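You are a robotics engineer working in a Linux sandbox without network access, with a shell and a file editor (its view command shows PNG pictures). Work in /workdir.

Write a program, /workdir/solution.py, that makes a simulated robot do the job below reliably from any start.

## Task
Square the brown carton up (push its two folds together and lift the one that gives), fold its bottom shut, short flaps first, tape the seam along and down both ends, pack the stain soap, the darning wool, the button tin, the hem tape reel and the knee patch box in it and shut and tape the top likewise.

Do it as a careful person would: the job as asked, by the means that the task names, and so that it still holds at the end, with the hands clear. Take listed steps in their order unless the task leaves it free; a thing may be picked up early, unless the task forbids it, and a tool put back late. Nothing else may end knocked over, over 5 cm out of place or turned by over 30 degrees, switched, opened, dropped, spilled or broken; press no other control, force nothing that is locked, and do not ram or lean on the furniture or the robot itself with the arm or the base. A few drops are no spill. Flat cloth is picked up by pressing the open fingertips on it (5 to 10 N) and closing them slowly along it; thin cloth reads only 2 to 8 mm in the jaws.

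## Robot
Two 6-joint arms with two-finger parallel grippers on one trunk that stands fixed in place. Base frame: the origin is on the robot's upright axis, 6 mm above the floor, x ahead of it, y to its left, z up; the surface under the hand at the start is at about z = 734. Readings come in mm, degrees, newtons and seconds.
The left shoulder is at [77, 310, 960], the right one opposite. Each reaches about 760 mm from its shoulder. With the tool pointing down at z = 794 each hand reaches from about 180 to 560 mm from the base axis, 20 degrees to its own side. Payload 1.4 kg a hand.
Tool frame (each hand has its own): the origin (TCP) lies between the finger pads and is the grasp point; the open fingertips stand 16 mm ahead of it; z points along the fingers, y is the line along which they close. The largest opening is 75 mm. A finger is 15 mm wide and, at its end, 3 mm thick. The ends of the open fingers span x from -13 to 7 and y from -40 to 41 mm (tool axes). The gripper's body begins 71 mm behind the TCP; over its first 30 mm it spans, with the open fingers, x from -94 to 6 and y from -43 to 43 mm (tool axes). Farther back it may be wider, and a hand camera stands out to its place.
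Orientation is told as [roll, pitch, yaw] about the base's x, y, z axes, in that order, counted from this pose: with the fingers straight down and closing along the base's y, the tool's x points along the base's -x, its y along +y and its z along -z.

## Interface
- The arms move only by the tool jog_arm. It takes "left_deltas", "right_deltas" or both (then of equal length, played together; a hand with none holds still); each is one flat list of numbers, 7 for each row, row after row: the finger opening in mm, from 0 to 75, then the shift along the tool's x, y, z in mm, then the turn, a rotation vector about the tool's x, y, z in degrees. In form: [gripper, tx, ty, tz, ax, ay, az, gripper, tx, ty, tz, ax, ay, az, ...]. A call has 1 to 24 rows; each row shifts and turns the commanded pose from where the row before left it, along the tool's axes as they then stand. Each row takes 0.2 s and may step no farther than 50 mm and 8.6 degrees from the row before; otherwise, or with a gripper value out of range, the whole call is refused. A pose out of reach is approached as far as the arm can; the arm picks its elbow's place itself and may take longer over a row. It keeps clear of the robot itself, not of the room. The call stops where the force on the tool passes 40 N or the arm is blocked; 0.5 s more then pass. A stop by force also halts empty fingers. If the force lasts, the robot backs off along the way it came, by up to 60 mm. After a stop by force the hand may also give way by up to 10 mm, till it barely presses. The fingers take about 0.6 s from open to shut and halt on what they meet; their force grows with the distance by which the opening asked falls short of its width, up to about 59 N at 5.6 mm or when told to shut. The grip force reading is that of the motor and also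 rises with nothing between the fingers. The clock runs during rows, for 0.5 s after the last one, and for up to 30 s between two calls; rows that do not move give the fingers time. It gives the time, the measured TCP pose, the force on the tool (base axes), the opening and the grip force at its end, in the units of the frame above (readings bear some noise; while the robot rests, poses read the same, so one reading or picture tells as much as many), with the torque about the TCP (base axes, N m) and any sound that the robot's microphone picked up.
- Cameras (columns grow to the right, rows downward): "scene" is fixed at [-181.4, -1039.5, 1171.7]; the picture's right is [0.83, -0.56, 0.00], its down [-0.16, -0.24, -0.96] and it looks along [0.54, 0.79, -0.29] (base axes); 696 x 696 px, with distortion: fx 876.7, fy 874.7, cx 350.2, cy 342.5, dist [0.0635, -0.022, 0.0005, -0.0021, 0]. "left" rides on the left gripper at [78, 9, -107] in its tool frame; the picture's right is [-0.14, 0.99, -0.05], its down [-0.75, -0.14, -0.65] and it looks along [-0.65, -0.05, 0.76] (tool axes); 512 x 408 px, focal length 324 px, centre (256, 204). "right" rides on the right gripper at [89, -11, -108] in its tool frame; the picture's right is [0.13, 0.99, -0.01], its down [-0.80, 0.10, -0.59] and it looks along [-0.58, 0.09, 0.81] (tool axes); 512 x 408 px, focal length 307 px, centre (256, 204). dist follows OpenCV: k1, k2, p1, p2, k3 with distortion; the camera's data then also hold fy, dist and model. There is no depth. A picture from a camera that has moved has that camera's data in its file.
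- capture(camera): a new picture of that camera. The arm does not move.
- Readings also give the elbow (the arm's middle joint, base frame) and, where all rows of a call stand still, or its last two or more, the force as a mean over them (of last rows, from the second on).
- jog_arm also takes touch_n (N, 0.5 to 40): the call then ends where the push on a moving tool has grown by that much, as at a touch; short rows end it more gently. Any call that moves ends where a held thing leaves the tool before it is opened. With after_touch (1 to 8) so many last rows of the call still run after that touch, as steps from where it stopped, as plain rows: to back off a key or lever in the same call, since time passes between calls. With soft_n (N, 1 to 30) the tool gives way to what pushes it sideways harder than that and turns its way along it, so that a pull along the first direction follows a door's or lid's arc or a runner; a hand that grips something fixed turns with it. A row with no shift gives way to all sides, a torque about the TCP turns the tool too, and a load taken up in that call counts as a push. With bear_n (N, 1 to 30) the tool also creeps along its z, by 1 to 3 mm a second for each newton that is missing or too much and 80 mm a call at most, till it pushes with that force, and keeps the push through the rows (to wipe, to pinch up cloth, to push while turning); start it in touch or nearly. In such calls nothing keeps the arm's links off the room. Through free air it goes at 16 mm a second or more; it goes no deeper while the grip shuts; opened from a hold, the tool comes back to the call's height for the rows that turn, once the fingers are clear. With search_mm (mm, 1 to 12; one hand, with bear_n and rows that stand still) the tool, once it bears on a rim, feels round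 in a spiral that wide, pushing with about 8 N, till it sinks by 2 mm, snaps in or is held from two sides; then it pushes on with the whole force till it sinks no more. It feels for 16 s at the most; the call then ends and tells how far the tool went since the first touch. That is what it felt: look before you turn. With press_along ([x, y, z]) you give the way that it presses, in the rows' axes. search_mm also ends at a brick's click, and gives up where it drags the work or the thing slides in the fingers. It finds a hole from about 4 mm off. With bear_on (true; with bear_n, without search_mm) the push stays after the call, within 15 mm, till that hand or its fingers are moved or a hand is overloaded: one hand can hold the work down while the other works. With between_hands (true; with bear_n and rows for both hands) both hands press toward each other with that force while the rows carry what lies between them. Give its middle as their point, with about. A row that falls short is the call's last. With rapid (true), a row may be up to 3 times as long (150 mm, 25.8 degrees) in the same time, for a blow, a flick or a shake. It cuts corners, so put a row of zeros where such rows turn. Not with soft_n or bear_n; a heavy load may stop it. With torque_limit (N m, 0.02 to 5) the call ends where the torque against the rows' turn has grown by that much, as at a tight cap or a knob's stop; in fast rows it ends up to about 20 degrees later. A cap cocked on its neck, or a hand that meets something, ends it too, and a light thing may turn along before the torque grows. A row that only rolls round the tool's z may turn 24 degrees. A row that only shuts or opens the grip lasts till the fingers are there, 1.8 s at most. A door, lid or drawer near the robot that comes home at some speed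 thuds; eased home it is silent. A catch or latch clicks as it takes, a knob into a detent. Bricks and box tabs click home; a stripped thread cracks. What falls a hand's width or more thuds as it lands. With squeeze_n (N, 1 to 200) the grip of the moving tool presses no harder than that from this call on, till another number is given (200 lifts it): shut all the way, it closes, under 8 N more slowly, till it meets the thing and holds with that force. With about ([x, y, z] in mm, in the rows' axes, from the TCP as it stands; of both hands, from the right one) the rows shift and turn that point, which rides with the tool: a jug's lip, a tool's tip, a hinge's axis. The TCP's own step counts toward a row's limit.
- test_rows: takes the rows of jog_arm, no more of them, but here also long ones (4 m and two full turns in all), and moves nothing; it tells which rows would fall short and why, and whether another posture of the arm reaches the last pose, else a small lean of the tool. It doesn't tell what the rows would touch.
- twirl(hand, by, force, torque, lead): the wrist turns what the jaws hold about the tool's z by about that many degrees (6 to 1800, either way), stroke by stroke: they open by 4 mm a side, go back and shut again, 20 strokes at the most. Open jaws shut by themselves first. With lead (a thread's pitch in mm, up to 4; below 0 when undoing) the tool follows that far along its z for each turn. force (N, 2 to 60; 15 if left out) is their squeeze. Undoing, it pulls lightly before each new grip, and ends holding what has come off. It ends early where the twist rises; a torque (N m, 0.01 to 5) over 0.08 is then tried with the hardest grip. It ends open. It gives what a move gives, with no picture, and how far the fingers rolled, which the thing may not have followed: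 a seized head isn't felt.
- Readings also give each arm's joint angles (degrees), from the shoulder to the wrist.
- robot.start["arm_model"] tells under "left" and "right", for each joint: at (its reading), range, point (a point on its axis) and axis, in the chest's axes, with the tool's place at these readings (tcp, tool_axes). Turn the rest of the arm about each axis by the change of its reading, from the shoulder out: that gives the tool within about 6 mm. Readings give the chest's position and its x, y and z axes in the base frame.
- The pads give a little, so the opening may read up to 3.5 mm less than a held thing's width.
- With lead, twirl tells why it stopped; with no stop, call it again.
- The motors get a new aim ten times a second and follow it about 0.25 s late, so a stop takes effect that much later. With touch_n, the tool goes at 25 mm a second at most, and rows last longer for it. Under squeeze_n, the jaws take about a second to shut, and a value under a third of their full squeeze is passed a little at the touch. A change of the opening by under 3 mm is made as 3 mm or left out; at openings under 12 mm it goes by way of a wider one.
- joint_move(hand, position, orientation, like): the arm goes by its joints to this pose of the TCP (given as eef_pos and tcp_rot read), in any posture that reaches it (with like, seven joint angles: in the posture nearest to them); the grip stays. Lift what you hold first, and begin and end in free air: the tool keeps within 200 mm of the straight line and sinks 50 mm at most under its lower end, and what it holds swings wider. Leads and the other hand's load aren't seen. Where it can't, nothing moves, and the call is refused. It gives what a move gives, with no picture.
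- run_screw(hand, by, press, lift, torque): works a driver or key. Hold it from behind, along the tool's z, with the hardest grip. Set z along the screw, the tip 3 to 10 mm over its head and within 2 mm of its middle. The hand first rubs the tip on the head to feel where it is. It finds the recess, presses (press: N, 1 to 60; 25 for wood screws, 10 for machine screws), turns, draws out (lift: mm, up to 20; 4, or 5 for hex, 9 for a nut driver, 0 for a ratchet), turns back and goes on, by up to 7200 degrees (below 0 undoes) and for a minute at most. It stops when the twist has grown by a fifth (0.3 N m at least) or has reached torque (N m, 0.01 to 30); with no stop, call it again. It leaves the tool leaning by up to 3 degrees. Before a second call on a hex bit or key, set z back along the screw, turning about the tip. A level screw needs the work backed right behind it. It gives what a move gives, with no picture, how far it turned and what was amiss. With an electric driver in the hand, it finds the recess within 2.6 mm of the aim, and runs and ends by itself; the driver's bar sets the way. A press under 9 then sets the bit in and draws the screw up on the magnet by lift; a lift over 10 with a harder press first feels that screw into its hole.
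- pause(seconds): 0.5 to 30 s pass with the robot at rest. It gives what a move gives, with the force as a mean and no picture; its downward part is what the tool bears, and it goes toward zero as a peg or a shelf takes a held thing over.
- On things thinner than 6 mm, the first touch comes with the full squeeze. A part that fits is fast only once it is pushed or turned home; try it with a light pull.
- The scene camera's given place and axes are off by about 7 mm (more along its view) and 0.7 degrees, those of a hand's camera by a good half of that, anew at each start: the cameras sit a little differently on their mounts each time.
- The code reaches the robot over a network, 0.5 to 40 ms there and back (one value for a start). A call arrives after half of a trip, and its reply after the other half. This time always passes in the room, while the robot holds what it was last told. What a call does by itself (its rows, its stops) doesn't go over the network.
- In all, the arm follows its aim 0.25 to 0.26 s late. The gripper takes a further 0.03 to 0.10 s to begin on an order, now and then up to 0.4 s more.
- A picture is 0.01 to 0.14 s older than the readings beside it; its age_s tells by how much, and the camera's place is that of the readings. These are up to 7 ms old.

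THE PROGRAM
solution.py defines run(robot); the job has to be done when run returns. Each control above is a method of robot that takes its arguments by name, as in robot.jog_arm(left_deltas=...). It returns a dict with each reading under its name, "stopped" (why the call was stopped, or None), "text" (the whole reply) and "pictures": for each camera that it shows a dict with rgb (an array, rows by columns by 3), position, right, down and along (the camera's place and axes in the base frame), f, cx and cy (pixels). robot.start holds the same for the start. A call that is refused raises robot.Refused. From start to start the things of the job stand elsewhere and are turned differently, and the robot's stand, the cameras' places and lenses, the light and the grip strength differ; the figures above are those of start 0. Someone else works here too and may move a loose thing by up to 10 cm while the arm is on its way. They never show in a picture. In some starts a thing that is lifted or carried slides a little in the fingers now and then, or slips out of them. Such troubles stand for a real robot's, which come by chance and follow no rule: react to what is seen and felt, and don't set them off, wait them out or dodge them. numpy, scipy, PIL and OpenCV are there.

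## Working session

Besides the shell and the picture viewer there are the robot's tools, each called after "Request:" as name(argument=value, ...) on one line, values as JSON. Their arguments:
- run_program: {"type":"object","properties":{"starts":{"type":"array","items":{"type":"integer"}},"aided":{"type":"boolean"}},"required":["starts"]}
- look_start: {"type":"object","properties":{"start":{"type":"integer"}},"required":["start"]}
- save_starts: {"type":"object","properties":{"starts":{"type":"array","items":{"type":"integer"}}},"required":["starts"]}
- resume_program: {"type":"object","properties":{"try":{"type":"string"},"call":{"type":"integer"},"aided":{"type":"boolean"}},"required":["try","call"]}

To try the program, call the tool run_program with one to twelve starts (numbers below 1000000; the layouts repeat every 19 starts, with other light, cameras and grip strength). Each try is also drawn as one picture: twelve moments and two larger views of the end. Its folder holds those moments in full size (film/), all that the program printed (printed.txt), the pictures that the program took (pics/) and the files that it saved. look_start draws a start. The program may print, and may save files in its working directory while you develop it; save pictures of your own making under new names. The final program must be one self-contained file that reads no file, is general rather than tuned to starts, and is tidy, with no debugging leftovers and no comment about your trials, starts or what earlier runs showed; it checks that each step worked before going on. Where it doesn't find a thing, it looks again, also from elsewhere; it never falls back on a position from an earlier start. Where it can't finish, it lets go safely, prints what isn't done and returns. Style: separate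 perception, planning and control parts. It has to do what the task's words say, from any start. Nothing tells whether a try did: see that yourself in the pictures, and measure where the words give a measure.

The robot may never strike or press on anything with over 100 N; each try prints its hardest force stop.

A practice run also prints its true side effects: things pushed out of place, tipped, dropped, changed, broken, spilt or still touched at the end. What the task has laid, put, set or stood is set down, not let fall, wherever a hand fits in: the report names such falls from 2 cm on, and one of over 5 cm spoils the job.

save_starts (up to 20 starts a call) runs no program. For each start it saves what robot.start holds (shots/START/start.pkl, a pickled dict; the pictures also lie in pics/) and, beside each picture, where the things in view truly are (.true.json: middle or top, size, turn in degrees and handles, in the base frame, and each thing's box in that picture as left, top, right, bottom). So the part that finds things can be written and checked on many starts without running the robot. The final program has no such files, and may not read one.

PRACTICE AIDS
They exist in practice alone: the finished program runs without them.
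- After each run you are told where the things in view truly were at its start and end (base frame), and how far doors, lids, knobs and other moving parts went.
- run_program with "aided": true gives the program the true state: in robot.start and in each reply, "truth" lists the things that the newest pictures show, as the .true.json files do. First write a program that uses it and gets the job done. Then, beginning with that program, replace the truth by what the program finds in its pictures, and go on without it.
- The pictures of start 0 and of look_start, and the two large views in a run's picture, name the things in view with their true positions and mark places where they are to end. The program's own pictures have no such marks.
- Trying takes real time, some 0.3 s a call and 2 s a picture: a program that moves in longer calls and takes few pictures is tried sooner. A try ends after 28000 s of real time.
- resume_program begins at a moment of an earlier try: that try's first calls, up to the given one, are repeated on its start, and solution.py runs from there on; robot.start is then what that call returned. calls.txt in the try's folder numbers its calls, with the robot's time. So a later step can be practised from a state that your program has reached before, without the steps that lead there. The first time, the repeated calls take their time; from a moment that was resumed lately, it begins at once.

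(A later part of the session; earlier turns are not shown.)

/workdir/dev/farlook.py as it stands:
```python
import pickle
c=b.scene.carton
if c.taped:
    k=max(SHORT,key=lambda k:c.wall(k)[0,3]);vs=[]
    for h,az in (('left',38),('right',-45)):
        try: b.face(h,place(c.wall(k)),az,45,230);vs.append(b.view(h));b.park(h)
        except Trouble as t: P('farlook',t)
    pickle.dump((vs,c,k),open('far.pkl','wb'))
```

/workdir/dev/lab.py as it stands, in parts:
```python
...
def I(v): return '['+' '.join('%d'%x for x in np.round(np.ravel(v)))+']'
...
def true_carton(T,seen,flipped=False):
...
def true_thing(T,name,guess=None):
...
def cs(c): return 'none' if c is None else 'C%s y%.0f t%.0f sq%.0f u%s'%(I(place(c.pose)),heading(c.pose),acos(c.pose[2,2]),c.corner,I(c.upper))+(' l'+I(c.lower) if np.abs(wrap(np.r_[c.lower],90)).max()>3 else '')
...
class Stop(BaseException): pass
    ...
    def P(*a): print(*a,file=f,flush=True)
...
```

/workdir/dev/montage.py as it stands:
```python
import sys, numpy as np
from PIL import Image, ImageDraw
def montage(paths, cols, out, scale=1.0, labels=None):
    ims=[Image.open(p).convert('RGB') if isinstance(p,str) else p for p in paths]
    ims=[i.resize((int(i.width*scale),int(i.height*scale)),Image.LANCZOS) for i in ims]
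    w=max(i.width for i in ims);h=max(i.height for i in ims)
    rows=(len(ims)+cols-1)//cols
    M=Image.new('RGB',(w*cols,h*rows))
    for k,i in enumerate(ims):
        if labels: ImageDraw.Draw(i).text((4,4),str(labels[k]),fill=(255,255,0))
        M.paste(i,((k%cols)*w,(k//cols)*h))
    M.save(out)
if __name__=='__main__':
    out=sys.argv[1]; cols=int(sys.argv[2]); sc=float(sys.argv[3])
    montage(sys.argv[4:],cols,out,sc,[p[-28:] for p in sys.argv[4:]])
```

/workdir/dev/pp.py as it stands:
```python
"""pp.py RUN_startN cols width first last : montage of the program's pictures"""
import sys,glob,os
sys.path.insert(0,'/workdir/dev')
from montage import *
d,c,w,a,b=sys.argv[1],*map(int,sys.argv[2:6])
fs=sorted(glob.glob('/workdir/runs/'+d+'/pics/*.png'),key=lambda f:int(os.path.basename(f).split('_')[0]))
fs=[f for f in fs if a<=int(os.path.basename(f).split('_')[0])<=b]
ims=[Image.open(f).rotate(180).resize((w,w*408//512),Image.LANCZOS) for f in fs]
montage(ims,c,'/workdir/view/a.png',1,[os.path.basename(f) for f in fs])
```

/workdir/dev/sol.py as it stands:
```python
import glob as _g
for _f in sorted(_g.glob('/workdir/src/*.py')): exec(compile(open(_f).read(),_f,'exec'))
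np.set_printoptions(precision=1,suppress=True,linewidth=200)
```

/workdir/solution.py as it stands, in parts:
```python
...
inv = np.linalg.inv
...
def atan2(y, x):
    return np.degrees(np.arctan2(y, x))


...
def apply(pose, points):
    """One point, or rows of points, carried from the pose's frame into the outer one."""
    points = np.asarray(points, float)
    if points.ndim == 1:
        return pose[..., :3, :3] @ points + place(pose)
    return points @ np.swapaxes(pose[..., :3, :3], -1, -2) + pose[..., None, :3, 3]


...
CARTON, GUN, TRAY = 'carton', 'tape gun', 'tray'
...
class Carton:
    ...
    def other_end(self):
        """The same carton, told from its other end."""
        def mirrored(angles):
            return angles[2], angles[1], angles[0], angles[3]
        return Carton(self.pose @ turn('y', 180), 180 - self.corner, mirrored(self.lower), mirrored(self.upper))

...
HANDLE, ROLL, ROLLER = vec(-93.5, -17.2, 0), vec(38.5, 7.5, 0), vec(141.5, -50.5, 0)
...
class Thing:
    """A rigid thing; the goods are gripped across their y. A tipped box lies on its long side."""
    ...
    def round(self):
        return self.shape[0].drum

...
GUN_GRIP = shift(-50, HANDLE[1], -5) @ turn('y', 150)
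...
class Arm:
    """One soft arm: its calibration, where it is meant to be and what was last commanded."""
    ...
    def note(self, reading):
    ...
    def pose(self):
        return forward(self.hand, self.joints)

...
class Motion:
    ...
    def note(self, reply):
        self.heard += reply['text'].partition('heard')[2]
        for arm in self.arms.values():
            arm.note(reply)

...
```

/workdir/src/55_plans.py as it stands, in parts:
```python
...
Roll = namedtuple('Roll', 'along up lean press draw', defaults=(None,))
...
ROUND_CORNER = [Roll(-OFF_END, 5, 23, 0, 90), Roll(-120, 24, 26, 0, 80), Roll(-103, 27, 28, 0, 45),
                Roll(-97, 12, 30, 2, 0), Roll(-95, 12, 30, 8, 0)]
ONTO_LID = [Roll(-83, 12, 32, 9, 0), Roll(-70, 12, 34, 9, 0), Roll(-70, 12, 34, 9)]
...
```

```bash
cd /workdir && python3 dev/pp.py 082_start144 4 400 889 923; cp view/a.png /tmp/a1.png; ls runs/082_start148/pics | grep png | sort -n | awk -F_ '$1>340 && $1<480' | tr '\n' ' '
```

```text
348_left.png 349_right.png 353_left.png 354_right.png 360_right.png 362_right.png 374_right.png 395_right.png 409_left.png 410_right.png 414_left.png 415_right.png 421_right.png 423_right.png 435_right.png 
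```

View /workdir/view/a.png

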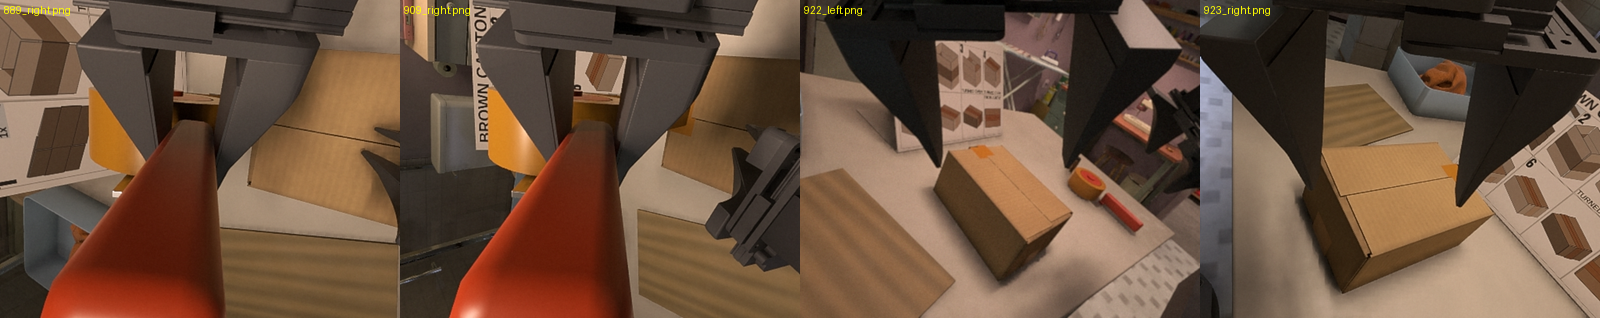

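```bash
cd /workdir; dev/use "real='all',last='farlook.py'"
```

```text
(no output)
```

Request:
run_program(starts=[144,148], aided=true)

```text
start 144: the program ran to its end; ended at 1894 s after 893 calls; force stops 0; side effects: none; picture: runs/083_start144/film.png
truly, at the start (base frame, mm): brown carton middle [471.0, -161.0, 741.0], turned -97.0 degrees; stain soap middle [602.0, 121.0, 759.0], turned 18.0 degrees; brown carton inside top [426.0, -155.0, 817.0], turned -97.0 degrees; darning wool middle [381.0, 121.0, 765.0], turned -23.0 degrees; button tin middle [416.0, 40.0, 758.0], turned 132.0 degrees; hem tape reel middle [458.0, 134.0, 759.0], turned -48.0 degrees; knee patch box middle [514.0, 86.0, 756.0], turned 134.0 degrees; goods board middle [486.0, 107.0, 742.0], turned -69.0 degrees; brown carton left bottom flap middle [391.0, -115.0, 747.0], turned to 0.0 degrees (shut 90.0, open 0.0); brown carton front bottom flap middle [382.0, -150.0, 741.0], turned to 0.0 degrees (shut 90.0, open 0.0); brown carton back bottom flap middle [364.0, -298.0, 750.0], turned to 0.0 degrees (shut 90.0, open 0.0); brown carton left wall middle [475.0, -126.0, 747.0], turned to 2.0 degrees (shut 90.0, open 0.0); brown carton right bottom flap middle [363.0, -334.0, 743.0], turned to -0.0 degrees (shut 90.0, open 0.0); brown carton back wall middle [452.0, -309.0, 750.0], turned to 178.0 degrees (shut 90.0, open 0.0); brown carton right wall middle [447.0, -344.0, 743.0], turned to 2.0 degrees (shut 90.0, open 0.0); brown carton left top flap middle [559.0, -136.0, 747.0], turned to 0.0 degrees (shut 90.0, open 0.0)
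truly, at the end (base frame, mm): brown carton middle [467.0, -81.0, 791.0], turned 3.0 degrees; brown carton left top flap middle [401.0, -160.0, 838.0], turned to 90.3 degrees (shut 90.0, open 0.0); brown carton back top flap middle [480.0, -195.0, 842.0], turned to 90.3 degrees (shut 90.0, open 0.0); brown carton left wall middle [363.0, -164.0, 791.0], turned to 87.5 degrees (shut 90.0, open 0.0); brown carton back wall middle [483.0, -234.0, 791.0], turned to 92.5 degrees (shut 90.0, open 0.0); red tape gun middle [446.0, -578.0, 768.0], turned -5.0 degrees; brown carton front top flap middle [470.0, -119.0, 842.0], turned to 90.3 degrees (shut 90.0, open 0.0); goods board middle [486.0, 112.0, 742.0], turned -71.0 degrees; brown carton right top flap middle [549.0, -154.0, 838.0], turned to 90.1 degrees (shut 90.0, open 0.0)
truly, parts that move: brown carton left bottom flap turns from 90 (shut) to 0 (open) degrees: 0 at the start, 0 to 154 on the way, 89.7 at the end; brown carton front bottom flap turns from 90 (shut) to 0 (open) degrees: 0 at the start, -3.5 to 90.5 on the way, 90 at the end; brown carton back bottom flap turns from 90 (shut) to 0 (open) degrees: 0 at the start, -11.1 to 90.4 on the way, 90 at the end; brown carton left wall turns from 90 (shut) to 0 (open) degrees: 2 at the start, 2 to 135 on the way, 87.5 at the end; brown carton right bottom flap turns from 90 (shut) to 0 (open) degrees: -0 at the start, -0 to 152.2 on the way, 89.7 at the end; brown carton back wall turns from 90 (shut) to 0 (open) degrees: 178 at the start, 45 to 178 on the way, 92.5 at the end; brown carton right wall turns from 90 (shut) to 0 (open) degrees: 2 at the start, 2 to 135 on the way, 87.5 at the end; brown carton left top flap turns from 90 (shut) to 0 (open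) degrees: 0 at the start, 0 to 151.2 on the way, 90.3 at the end
881 The carton is packed and sealed.

start 148: the program ran to its end; ended at 2013 s after 964 calls; force stops 0; side effects: none; picture: runs/083_start148/film.png
truly, at the start (base frame, mm): brown carton middle [484.0, -26.0, 744.0], turned -86.0 degrees; stain soap middle [343.0, 260.0, 762.0], turned 78.0 degrees; brown carton inside top [440.0, -29.0, 821.0], turned -86.0 degrees; darning wool middle [426.0, 162.0, 768.0], turned -152.0 degrees; button tin middle [346.0, 158.0, 762.0], turned -164.0 degrees; hem tape reel middle [425.0, 247.0, 762.0], turned 105.0 degrees; knee patch box middle [516.0, 197.0, 759.0], turned -19.0 degrees; brown carton front bottom flap middle [396.0, -33.0, 744.0], turned to 0.0 degrees (shut 90.0, open 0.0); brown carton left bottom flap middle [397.0, 3.0, 751.0], turned to 0.0 degrees (shut 90.0, open 0.0); brown carton back bottom flap middle [407.0, -182.0, 753.0], turned to 0.0 degrees (shut 90.0, open 0.0); goods board middle [433.0, 205.0, 745.0], turned -84.0 degrees; brown carton right bottom flap middle [414.0, -217.0, 747.0], turned to -0.0 degrees (shut 90.0, open 0.0); brown carton left wall middle [481.0, 9.0, 751.0], turned to 2.0 degrees (shut 90.0, open 0.0); brown carton back wall middle [496.0, -175.0, 753.0], turned to 178.0 degrees (shut 90.0, open 0.0); brown carton right wall middle [498.0, -211.0, 747.0], turned to 2.0 degrees (shut 90.0, open 0.0); brown carton left top flap middle [566.0, 16.0, 751.0], turned to 0.0 degrees (shut 90.0, open 0.0)
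truly, at the end (base frame, mm): brown carton middle [446.0, -88.0, 795.0], turned 3.0 degrees; brown carton left top flap middle [379.0, -166.0, 841.0], turned to 90.8 degrees (shut 90.0, open 0.0); brown carton back top flap middle [458.0, -203.0, 845.0], turned to 90.3 degrees (shut 90.0, open 0.0); goods board middle [433.0, 205.0, 745.0], turned -84.0 degrees; brown carton back wall middle [460.0, -241.0, 795.0], turned to 92.5 degrees (shut 90.0, open 0.0); brown carton left wall middle [341.0, -170.0, 795.0], turned to 87.5 degrees (shut 90.0, open 0.0); brown carton front top flap middle [447.0, -126.0, 845.0], turned to 90.3 degrees (shut 90.0, open 0.0); brown carton right top flap middle [526.0, -162.0, 841.0], turned to 90.2 degrees (shut 90.0, open 0.0); red tape gun middle [544.0, -471.0, 771.0], turned 4.0 degrees; brown carton back bottom flap middle [458.0, -203.0, 744.0], turned to 90.0 degrees (shut 90.0, open 0.0)
truly, parts that move: brown carton front bottom flap turns from 90 (shut) to 0 (open) degrees: 0 at the start, -4.8 to 90.4 on the way, 90 at the end; brown carton left bottom flap turns from 90 (shut) to 0 (open) degrees: 0 at the start, 0 to 156.1 on the way, 89.7 at the end; brown carton back bottom flap turns from 90 (shut) to 0 (open) degrees: 0 at the start, -8.6 to 90.4 on the way, 90 at the end; brown carton right bottom flap turns from 90 (shut) to 0 (open) degrees: -0 at the start, -0 to 152.8 on the way, 89.7 at the end; brown carton left wall turns from 90 (shut) to 0 (open) degrees: 2 at the start, 2 to 135 on the way, 87.5 at the end; brown carton back wall turns from 90 (shut) to 0 (open) degrees: 178 at the start, 45 to 178 on the way, 92.5 at the end; brown carton right wall turns from 90 (shut) to 0 (open) degrees: 2 at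 the start, 2 to 135 on the way, 87.5 at the end; brown carton left top flap turns from 90 (shut) to 0 (open) degrees: 0 at the start, 0 to 152.7 on the way, 90.8 at the end
507 Setback: the fingers did not get round the darning wool.
600 Setback: a move was cut short (stopped in row 5 (left hand): the held thing left the tool; the commanded pose is now the measured one).
624 Setback: the fingers did not get round the hem tape reel.
952 The carton is packed and sealed.
```

```bash
cd /workdir && cat dev/tapes.py; dev/py dev/tapes.py '08[13]*' 2,6,7,8,9,10,11,12,13,14 2>&1 | cut -c1-200; dev/g 083 148 500 508 | cut -c1-160;  dev/g 083 148 617 626 | cut -c1-160
```

```text
"""true roller position relative to the true lid along each taping pass: dev/py dev/tapes.py RUNGLOB idx,idx,..."""
import glob,sys,re,numpy as np
N=lambda s:np.array([float(x) for x in s.split()])
idx=eval('['+sys.argv[2]+']');comp=(sys.argv[3:]+['xz'])[0]
for d in sorted(glob.glob('/workdir/runs/%s'%sys.argv[1])):
    C=None;rows=[];P=[]
    for l in open(d+'/log.txt'):
        m=re.match(r'\d+ \w+:\d+ C\[(.*?)\] y(-?\d+)',l)
        if m: C=N(m[1]);yaw=np.radians((float(m[2])+90)%180+90)
        if 'roll_alo' in l:
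            h=re.search(r'held\[(.*?)\]',l);p=N(re.search(r'R\[(.*?)\]',l)[1])+(N(h[1]) if h else 0)-C
            rows.append((p[0]*np.cos(yaw)+p[1]*np.sin(yaw),-p[0]*np.sin(yaw)+p[1]*np.cos(yaw),p[2]-52.5,C[0]))
        elif l.startswith('MARK') and rows: P.append(np.array(rows));rows=[]
    for R in P+([np.array(rows)] if rows else []):
        if len(R)>max(idx): print(d[-12:].replace('_start',':'),'slid %d'%(R[8,3]-R[0,3]),' '.join(','.join('%d'%R[i,'xyz'.index(c)] for c in comp) for i in idx))
081:134 slid 0 -126,-45 -122,-12 -125,4 -117,27 -84,20 -79,11 -81,11 -80,10 -64,10 -65,11
081:134 slid 0 -124,-51 -121,-16 -128,8 -117,24 -87,18 -79,12 -79,10 -77,11 -69,11 -68,11
081:135 slid 0 -126,-46 -121,0 -121,5 -112,28 -83,21 -78,10 -79,11 -77,10 -63,10 -64,11
081:135 slid 0 -126,-49 -124,-17 -124,3 -117,24 -87,19 -80,11 -80,11 -79,11 -66,10 -65,11
081:136 slid 0 -130,-55 -124,-24 -127,-2 -120,20 -90,13 -88,12 -88,12 -85,11 -70,11 -71,12
081:136 slid 0 -126,-55 -123,-16 -129,4 -119,24 -85,20 -77,11 -78,11 -77,11 -68,11 -67,11
081:137 slid 0 -128,-50 -125,-14 -126,4 -116,24 -84,18 -82,11 -82,11 -82,11 -68,10 -68,11
081:137 slid 0 -127,-54 -123,-16 -127,9 -115,22 -84,19 -78,11 -79,11 -77,11 -65,12 -65,11
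081:138 slid 0 -127,-45 -123,-13 -121,6 -110,25 -81,19 -73,12 -73,11 -72,11 -60,11 -60,11
081:138 slid -1 -125,-51 -123,-11 -122,5 -115,27 -82,18 -77,11 -78,12 -76,11 -65,10 -65,10
081:139 slid 0 -124,-49 -121,-18 -123,5 -118,23 -89,15 -86,10 -87,10 -86,10 -74,10 -74,10
081:139 slid -1 -125,-51 -122,-19 -127,4 -120,20 -88,14 -86,10 -87,10 -85,9 -74,10 -74,10
081:140 slid 0 -126,-43 -123,-10 -126,7 -117,21 -80,18 -78,10 -77,9 -77,10 -64,10 -65,9
081:140 slid 0 -124,-46 -123,-15 -127,7 -116,25 -82,18 -77,11 -77,11 -77,10 -66,10 -64,10
081:141 slid 0 -127,-46 -124,-14 -124,4 -117,22 -87,20 -82,11 -83,12 -82,11 -68,10 -68,10
081:141 slid -1 -127,-48 -124,-16 -124,6 -118,29 -85,21 -77,11 -79,12 -76,11 -67,11 -68,11
083:144 slid 0 -124,-43 -122,-9 -125,3 -121,27 -89,17 -82,11 -84,12 -82,11 -66,10 -66,10
083:144 slid -1 -123,-56 -120,-20 -132,3 -122,18 -93,12 -92,11 -93,11 -91,11 -74,10 -75,10
083:148 slid 0 -125,-42 -120,2 -125,5 -118,28 -84,16 -81,11 -82,11 -81,11 -64,10 -64,11
083:148 slid 0 -124,-53 -122,-18 -130,7 -119,20 -86,15 -82,12 -81,12 -81,11 -72,11 -73,11
500 park:51 L[312 321 1080] m[2 3 -2] F[1 0 -1] g72
502 go:48 C[423 -199 795] y95 u[2 -1 0 0] R[377 21 831] m[-3 -5 -1] F[0 0 -3] g74
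503 == stillre [370 17 751] y-34 
      true [374 20 762] y-34
504 take:14 C[423 -203 795] y95 u[2 -1 0 0] R[374 16 791] m[0 -1 0] F[0 1 -3] g74
505 take:15 R[374 17 791] m[0 -2 0] F[0 1 -3] g74
506 take:16 C[424 -204 795] y95 u[2 -1 0 0] R[376 14 774] m[-2 2 -19] F[1 2 -5] g74
507 take:17 R[376 13 772] m[-2 2 -17] F[0 3 -7] g74
!! Setback: the fingers did not get round the darning wool.
508 back_off:65 R[375 13 770] m[1 1 3] F[0 0 2] g74
617 park:51 L[310 325 1074] m[4 0 5] F[0 0 0] g72
619 go:48 C[414 -212 795] y97 u[1 -1 -2 -1] R[416 165 826] m[-6 3 0] F[-1 0 1] g74
620 == stillre [402 168 757] y5 
      true [413 169 762] y5
621 take:14 R[410 159 780] m[-3 6 6] F[-1 0 1] g74
622 take:15 R[408 160 779] m[-1 5 7] F[0 1 0] g74
623 take:16 R[408 173 758] m[0 -9 -7] F[0 1 -1] g74
624 take:17 R[409 175 758] m[-2 -11 -7] F[0 0 -3] g74
!! Setback: the fingers did not get round the hem tape reel.
625 back_off:65 R[411 177 759] m[-1 -2 -1] F[0 0 -1] g74
626 back_off:69 R[405 162 819] m[-4 1 -3] F[-1 0 0] g74
```

```bash
cd /workdir && grep -n "MARK.*tape" runs/083_start148/log.txt; cat > dev/y1.py <<'EOF'
import sol
sol.ONTO_LID[:]=[Roll(-98,12,30,8),Roll(-102,12,30,8),Roll(-106,12,30,8)]+sol.ONTO_LID
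def stop(b): raise Stop
sol.put_back=lambda *a: stop(0)
EOF
dev/use "real='all',first='y1.py',resume='083_start148'"
```

```text
264:MARK 301 tape_the_seam sim 658 real 718
576:MARK 586 hem tape reel sim 1246 real 1463
603:MARK 608 hem tape reel sim 1280 real 1495
613:MARK 614 hem tape reel sim 1289 real 1505
638:MARK 635 hem tape reel sim 1330 real 1542
654:MARK 649 hem tape reel sim 1357 real 1571
880:MARK 873 tape_the_seam sim 1826 real 2220
```

Request:
resume_program(try="083_start148", call=301, aided=true)

```text
start 148: the program ran to its end; ended at 782 s after 71 calls; force stops 0; side effects: parcel gun is still touched; picture: runs/084_start148/film.png
truly, at the start (base frame, mm): brown carton middle [484.0, -26.0, 744.0], turned -86.0 degrees; stain soap middle [343.0, 260.0, 762.0], turned 78.0 degrees; brown carton inside top [440.0, -29.0, 821.0], turned -86.0 degrees; darning wool middle [426.0, 162.0, 768.0], turned -152.0 degrees; button tin middle [346.0, 158.0, 762.0], turned -164.0 degrees; hem tape reel middle [425.0, 247.0, 762.0], turned 105.0 degrees; knee patch box middle [516.0, 197.0, 759.0], turned -19.0 degrees; brown carton front bottom flap middle [396.0, -33.0, 744.0], turned to 0.0 degrees (shut 90.0, open 0.0); brown carton left bottom flap middle [397.0, 3.0, 751.0], turned to 0.0 degrees (shut 90.0, open 0.0); brown carton back bottom flap middle [407.0, -182.0, 753.0], turned to 0.0 degrees (shut 90.0, open 0.0); goods board middle [433.0, 205.0, 745.0], turned -84.0 degrees; brown carton right bottom flap middle [414.0, -217.0, 747.0], turned to -0.0 degrees (shut 90.0, open 0.0); brown carton left wall middle [481.0, 9.0, 751.0], turned to 2.0 degrees (shut 90.0, open 0.0); brown carton back wall middle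 [496.0, -175.0, 753.0], turned to 178.0 degrees (shut 90.0, open 0.0); brown carton right wall middle [498.0, -211.0, 747.0], turned to 2.0 degrees (shut 90.0, open 0.0); brown carton left top flap middle [566.0, 16.0, 751.0], turned to 0.0 degrees (shut 90.0, open 0.0)
truly, at the end (base frame, mm): brown carton middle [498.0, -134.0, 869.0], turned 176.0 degrees; stain soap middle [343.0, 260.0, 762.0], turned 78.0 degrees; brown carton inside top [492.0, -211.0, 914.0], turned 176.0 degrees; darning wool middle [426.0, 162.0, 768.0], turned -152.0 degrees; button tin middle [346.0, 158.0, 762.0], turned -164.0 degrees; hem tape reel middle [425.0, 247.0, 762.0], turned 105.0 degrees; knee patch box middle [516.0, 197.0, 759.0], turned -19.0 degrees; red tape gun middle [330.0, -183.0, 1184.0], turned -7.0 degrees; brown carton front bottom flap middle [495.0, -172.0, 919.0], turned to 90.4 degrees (shut 90.0, open 0.0); brown carton left bottom flap middle [563.0, -215.0, 914.0], turned to 93.3 degrees (shut 90.0, open 0.0); brown carton back bottom flap middle [483.0, -249.0, 919.0], turned to 90.3 degrees (shut 90.0, open 0.0); brown carton right bottom flap middle [416.0, -206.0, 915.0], turned to 91.8 degrees (shut 90.0, open 0.0); brown carton left wall middle [601.0, -219.0, 869.0], turned to 87.6 degrees (shut 90.0, open 0.0); brown carton back wall middle [480.0, -287.0, 869.0], turned to 92.4 degrees (shut 90.0, open 0.0); brown carton right wall middle [378.0, -202.0, 869.0], turned to 87.6 degrees (shut 90.0, open 0.0); brown carton left top flap middle [600.0, -219.0, 784.0], turned to 0.4 degrees (shut 90.0, open 0.0)
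truly, parts that move: brown carton front bottom flap turns from 90 (shut) to 0 (open) degrees: 0 at the start, -4.8 to 90.4 on the way, 90.4 at the end; brown carton left bottom flap turns from 90 (shut) to 0 (open) degrees: 0 at the start, 0 to 156.1 on the way, 93.3 at the end; brown carton back bottom flap turns from 90 (shut) to 0 (open) degrees: 0 at the start, -8.6 to 90.4 on the way, 90.3 at the end; brown carton right bottom flap turns from 90 (shut) to 0 (open) degrees: -0 at the start, -0 to 152.8 on the way, 91.8 at the end; brown carton left wall turns from 90 (shut) to 0 (open) degrees: 2 at the start, 2 to 135 on the way, 87.6 at the end; brown carton back wall turns from 90 (shut) to 0 (open) degrees: 178 at the start, 45 to 178 on the way, 92.4 at the end; brown carton right wall turns from 90 (shut) to 0 (open) degrees: 2 at the start, 2 to 135 on the way, 87.6 at the end; brown carton left top flap turns from 90 (shut) to 0 (open) degrees: 0 at the start, 0 to 0.4 on the way, 0.4 at the end
```

```bash
cd /workdir && dev/py dev/tapes.py '084*' 2,6,7,8,9,10,11,12,13,14,15,16,17; grep -n "heard" runs/084_start148/log.txt | tr '\n' ' '; cat > dev/y1.py <<'EOF'
import sol
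sol.ROUND_CORNER[1:3]=[Roll(-120, 24, 26, 0, 80),Roll(-120, 30, 26, 0, 80),Roll(-120, 36, 26, 0, 80), Roll(-103, 38, 28, 0, 45),Roll(-93, 27, 28, 0, 25)]
def stop(b): raise Stop
sol.put_back=lambda *a: stop(0)
EOF
```

```text
084:148 slid 0 -126,-47 -119,3 -135,5 -118,27 -83,19 -83,11 -83,11 -94,11 -100,10 -105,10 -82,9 -66,10 -65,10
31:  # 329 ['heard: rip'] 35:  # 332 ['heard: rip'] 40:  # 336 ['heard: rip'] 43:  # 338 ['heard: rip'] 47:  # 341 ['heard: rip'] 49:  # 342 ['heard: rip'] 57:  # 349 ['heard: rip'] 59:  # 350 ['heard: rip'] 61:  # 351 ['heard: rip'] 63:  # 352 ['heard: rip'] 65:  # 353 ['heard: rip'] 67:  # 354 ['heard: rip'] 69:  # 355 ['heard: rip'] 76:  # 361 ['heard: rip'] 78:  # 362 ['heard: rip'] 81:  # 364 ['heard: rip'] 83:  # 365 ['heard: snap'] 
```

Request:
resume_program(try="083_start148", call=301, aided=true)

```text
start 148: the program ran to its end; ended at 781 s after 71 calls; force stops 0; side effects: parcel gun is still touched; picture: runs/085_start148/film.png
truly, at the start (base frame, mm): brown carton middle [484.0, -26.0, 744.0], turned -86.0 degrees; stain soap middle [343.0, 260.0, 762.0], turned 78.0 degrees; brown carton inside top [440.0, -29.0, 821.0], turned -86.0 degrees; darning wool middle [426.0, 162.0, 768.0], turned -152.0 degrees; button tin middle [346.0, 158.0, 762.0], turned -164.0 degrees; hem tape reel middle [425.0, 247.0, 762.0], turned 105.0 degrees; knee patch box middle [516.0, 197.0, 759.0], turned -19.0 degrees; brown carton front bottom flap middle [396.0, -33.0, 744.0], turned to 0.0 degrees (shut 90.0, open 0.0); brown carton left bottom flap middle [397.0, 3.0, 751.0], turned to 0.0 degrees (shut 90.0, open 0.0); brown carton back bottom flap middle [407.0, -182.0, 753.0], turned to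 0.0 degrees (shut 90.0, open 0.0); goods board middle [433.0, 205.0, 745.0], turned -84.0 degrees; brown carton right bottom flap middle [414.0, -217.0, 747.0], turned to -0.0 degrees (shut 90.0, open 0.0); brown carton left wall middle [481.0, 9.0, 751.0], turned to 2.0 degrees (shut 90.0, open 0.0); brown carton back wall middle [496.0, -175.0, 753.0], turned to 178.0 degrees (shut 90.0, open 0.0); brown carton right wall middle [498.0, -211.0, 747.0], turned to 2.0 degrees (shut 90.0, open 0.0); brown carton left top flap middle [566.0, 16.0, 751.0], turned to 0.0 degrees (shut 90.0, open 0.0)
truly, at the end (base frame, mm): brown carton middle [498.0, -133.0, 869.0], turned 174.0 degrees; stain soap middle [343.0, 260.0, 762.0], turned 78.0 degrees; brown carton inside top [490.0, -209.0, 914.0], turned 174.0 degrees; darning wool middle [426.0, 162.0, 768.0], turned -152.0 degrees; button tin middle [346.0, 158.0, 762.0], turned -164.0 degrees; hem tape reel middle [425.0, 247.0, 762.0], turned 105.0 degrees; knee patch box middle [516.0, 197.0, 759.0], turned -19.0 degrees; red tape gun middle [331.0, -182.0, 1181.0], turned -6.0 degrees; brown carton front bottom flap middle [494.0, -171.0, 919.0], turned to 90.4 degrees (shut 90.0, open 0.0); brown carton left bottom flap middle [561.0, -215.0, 914.0], turned to 93.3 degrees (shut 90.0, open 0.0); brown carton back bottom flap middle [480.0, -247.0, 919.0], turned to 90.3 degrees (shut 90.0, open 0.0); brown carton right bottom flap middle [414.0, -203.0, 915.0], turned to 91.8 degrees (shut 90.0, open 0.0); brown carton left wall middle [599.0, -220.0, 869.0], turned to 87.5 degrees (shut 90.0, open 0.0); brown carton back wall middle [477.0, -285.0, 869.0], turned to 92.5 degrees (shut 90.0, open 0.0); brown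 carton right wall middle [376.0, -198.0, 869.0], turned to 87.5 degrees (shut 90.0, open 0.0); brown carton left top flap middle [598.0, -220.0, 784.0], turned to 0.4 degrees (shut 90.0, open 0.0)
truly, parts that move: brown carton front bottom flap turns from 90 (shut) to 0 (open) degrees: 0 at the start, 0 to 90.4 on the way, 90.4 at the end; brown carton left bottom flap turns from 90 (shut) to 0 (open) degrees: 0 at the start, 0 to 93.4 on the way, 93.3 at the end; brown carton back bottom flap turns from 90 (shut) to 0 (open) degrees: 0 at the start, 0 to 90.4 on the way, 90.3 at the end; brown carton right bottom flap turns from 90 (shut) to 0 (open) degrees: -0 at the start, -0 to 91.8 on the way, 91.8 at the end; brown carton left wall turns from 90 (shut) to 0 (open) degrees: 2 at the start, 2 to 87.5 on the way, 87.5 at the end; brown carton back wall turns from 90 (shut) to 0 (open) degrees: 178 at the start, 92.5 to 178 on the way, 92.5 at the end; brown carton right wall turns from 90 (shut) to 0 (open) degrees: 2 at the start, 2 to 87.5 on the way, 87.5 at the end; brown carton left top flap turns from 90 (shut) to 0 (open) degrees: 0 at the start, 0 to 0.4 on the way, 0.4 at the end
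```

```bash
cd /workdir && dev/py dev/tapes.py '085*' 2,6,7,8,9,10,11,12,13,14,15,16,17; grep -n "heard" runs/085_start148/log.txt | tr '\n' ' '; grep -m1 roll_alo runs/085_start148/log.txt
```

```text
085:148 slid 0 -126,-49 -122,-5 -130,11 -117,23 -121,28 -125,28 -86,29 -77,15 -86,12 -86,10 -86,11 -70,10 -71,11
32:  # 330 ['heard: rip'] 35:  # 332 ['heard: rip'] 43:  # 339 ['heard: rip'] 47:  # 342 ['heard: rip'] 55:  # 349 ['heard: rip'] 57:  # 350 ['heard: rip'] 59:  # 351 ['heard: rip, rip'] 61:  # 352 ['heard: rip'] 63:  # 353 ['heard: rip'] 65:  # 354 ['heard: rip'] 67:  # 355 ['heard: rip'] 74:  # 361 ['heard: rip'] 78:  # 364 ['heard: rip'] 80:  # 365 ['heard: snap'] 326 roll_alo:71 R[614 -220 861] m[1 -4 4] F[0 0 4] g22 held[9 0 0]
```

```bash
cd /workdir && cat > dev/peek.py <<'EOF'
from lab import *
def run(robot):
    S=robot.start;T={t['name'].replace('brown carton ',''):t for t in S['truth']}
    for cam in ('scene','left'):
        r=robot.capture(camera=cam);T.update({t['name'].replace('brown carton ',''):t for t in r['truth']})
    c=true_carton(T,T);c=c if c.pose[2,2]>0 else c.other_end()
    a=Arm.__new__(Arm);a.hand='right';a.note(S)
    g=true_thing(T,GUN,Thing(GUN,a.read_pose@inv(GUN_GRIP)));P=inv(c.lid)@g.pose
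    print(cs(c),'roller',I(apply(P,ROLLER)),'lean %.0f'%atan2(-P[0,0],-P[2,0]),'axle',np.round(P[:3,2],2),'F',S['right_wrist_force'],'heard',S['text'].partition('heard')[2][:20])
EOF
printf "import sys; sys.path.insert(0,'/workdir/dev')\nfrom peek import run\n" > solution.py; sed -n 326,348p runs/082_start148/calls.txt | tr '\n' ';'
```

```text
326 705.8 s jog_arm;327 705.8 s capture;328 708.4 s jog_arm;329 709.4 s jog_arm;330 710.3 s jog_arm;331 711.2 s jog_arm;332 712.4 s jog_arm;333 713.5 s jog_arm;334 714.6 s jog_arm;335 716.1 s jog_arm;336 717.6 s jog_arm;337 719.1 s jog_arm;338 720.9 s jog_arm;339 721.8 s jog_arm;340 723.1 s jog_arm;341 724.5 s jog_arm;342 725.4 s jog_arm;343 726.7 s jog_arm;344 728.8 s jog_arm;345 730.1 s jog_arm;346 732.0 s jog_arm;347 732.0 s capture;348 737.7 s jog_arm;
```

Request:
resume_program(try="082_start148", call=338, aided=true)

```text
start 148: the program ran to its end; ended at 721 s after 2 calls; force stops 0; side effects: parcel back bottom is still touched; parcel front bottom is still touched; parcel gun is still touched; picture: runs/086_start148/film.png
truly, at the start (base frame, mm): brown carton middle [484.0, -26.0, 744.0], turned -86.0 degrees; stain soap middle [343.0, 260.0, 762.0], turned 78.0 degrees; brown carton inside top [440.0, -29.0, 821.0], turned -86.0 degrees; darning wool middle [426.0, 162.0, 768.0], turned -152.0 degrees; button tin middle [346.0, 158.0, 762.0], turned -164.0 degrees; hem tape reel middle [425.0, 247.0, 762.0], turned 105.0 degrees; knee patch box middle [516.0, 197.0, 759.0], turned -19.0 degrees; brown carton front bottom flap middle [396.0, -33.0, 744.0], turned to 0.0 degrees (shut 90.0, open 0.0); brown carton left bottom flap middle [397.0, 3.0, 751.0], turned to 0.0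 degrees (shut 90.0, open 0.0); brown carton back bottom flap middle [407.0, -182.0, 753.0], turned to 0.0 degrees (shut 90.0, open 0.0); goods board middle [433.0, 205.0, 745.0], turned -84.0 degrees; brown carton right bottom flap middle [414.0, -217.0, 747.0], turned to -0.0 degrees (shut 90.0, open 0.0); brown carton left wall middle [481.0, 9.0, 751.0], turned to 2.0 degrees (shut 90.0, open 0.0); brown carton back wall middle [496.0, -175.0, 753.0], turned to 178.0 degrees (shut 90.0, open 0.0); brown carton right wall middle [498.0, -211.0, 747.0], turned to 2.0 degrees (shut 90.0, open 0.0); brown carton left top flap middle [566.0, 16.0, 751.0], turned to 0.0 degrees (shut 90.0, open 0.0)
truly, at the end (base frame, mm): brown carton middle [492.0, -119.0, 869.0], turned 175.0 degrees; stain soap middle [343.0, 260.0, 762.0], turned 78.0 degrees; brown carton inside top [485.0, -196.0, 914.0], turned 175.0 degrees; darning wool middle [426.0, 162.0, 768.0], turned -152.0 degrees; button tin middle [346.0, 158.0, 762.0], turned -164.0 degrees; hem tape reel middle [425.0, 247.0, 762.0], turned 105.0 degrees; knee patch box middle [516.0, 197.0, 759.0], turned -19.0 degrees; brown carton back bottom flap middle [475.0, -234.0, 919.0], turned to 90.3 degrees (shut 90.0, open 0.0); brown carton front bottom flap middle [488.0, -157.0, 919.0], turned to 90.4 degrees (shut 90.0, open 0.0); brown carton right bottom flap middle [408.0, -190.0, 915.0], turned to 91.2 degrees (shut 90.0, open 0.0); red tape gun middle [548.0, -201.0, 1082.0], turned -5.0 degrees; brown carton left bottom flap middle [555.0, -201.0, 913.0], turned to 94.0 degrees (shut 90.0, open 0.0); brown carton back wall middle [471.0, -272.0, 869.0], turned to 92.5 degrees (shut 90.0, open 0.0); brown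 carton right wall middle [370.0, -185.0, 869.0], turned to 87.5 degrees (shut 90.0, open 0.0); brown carton left wall middle [593.0, -206.0, 869.0], turned to 87.5 degrees (shut 90.0, open 0.0); brown carton back top flap middle [471.0, -271.0, 780.0], turned to 0.8 degrees (shut 90.0, open 0.0)
truly, parts that move: brown carton front bottom flap turns from 90 (shut) to 0 (open) degrees: 0 at the start, -4.3 to 90.4 on the way, 90.4 at the end; brown carton left bottom flap turns from 90 (shut) to 0 (open) degrees: 0 at the start, 0 to 157 on the way, 94 at the end; brown carton back bottom flap turns from 90 (shut) to 0 (open) degrees: 0 at the start, -9.4 to 90.3 on the way, 90.3 at the end; brown carton right bottom flap turns from 90 (shut) to 0 (open) degrees: -0 at the start, -0 to 152.6 on the way, 91.2 at the end; brown carton left wall turns from 90 (shut) to 0 (open) degrees: 2 at the start, 2 to 135 on the way, 87.5 at the end; brown carton back wall turns from 90 (shut) to 0 (open) degrees: 178 at the start, 45 to 178 on the way, 92.5 at the end; brown carton right wall turns from 90 (shut) to 0 (open) degrees: 2 at the start, 2 to 135 on the way, 87.5 at the end; brown carton left top flap turns from 90 (shut) to 0 (open) degrees: 0 at the start, 0 to 1.2 on the way, 1.2 at the end
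C[481 -196 869] y175 t0 sq88 u[91 90 94 90] roller [-90 -5 12] lean 28 axle [ 0.1  1.  -0. ] F [6.0, -3.7, 4.5] heard : snap, rip
```

```bash
cd /workdir && cat dev/build && dev/build && diff solution.py old/solution_082.py && echo same; wc -l solution.py; ls; ls runs 2>/dev/null | tail -20
```

```text
#!/bin/bash
# concatenates src into solution.py (or $1)
cd /workdir; python3 - "$@" <<'P'
import glob,sys
open((sys.argv[1:]+['solution.py'])[0],'w').write('\n\n'.join(open(f).read().strip('\n')+'\n' for f in sorted(glob.glob('src/*.py'))))
P
same
2574 solution.py
dev
log.txt
old
pics
runs
shots
solution.py
src
start0
view
081_start135
081_start136
081_start137
081_start138
081_start139
081_start140
081_start141
082_start142
082_start143
082_start144
082_start145
082_start146
082_start147
082_start148
082_start149
083_start144
083_start148
084_start148
085_start148
086_start148
```

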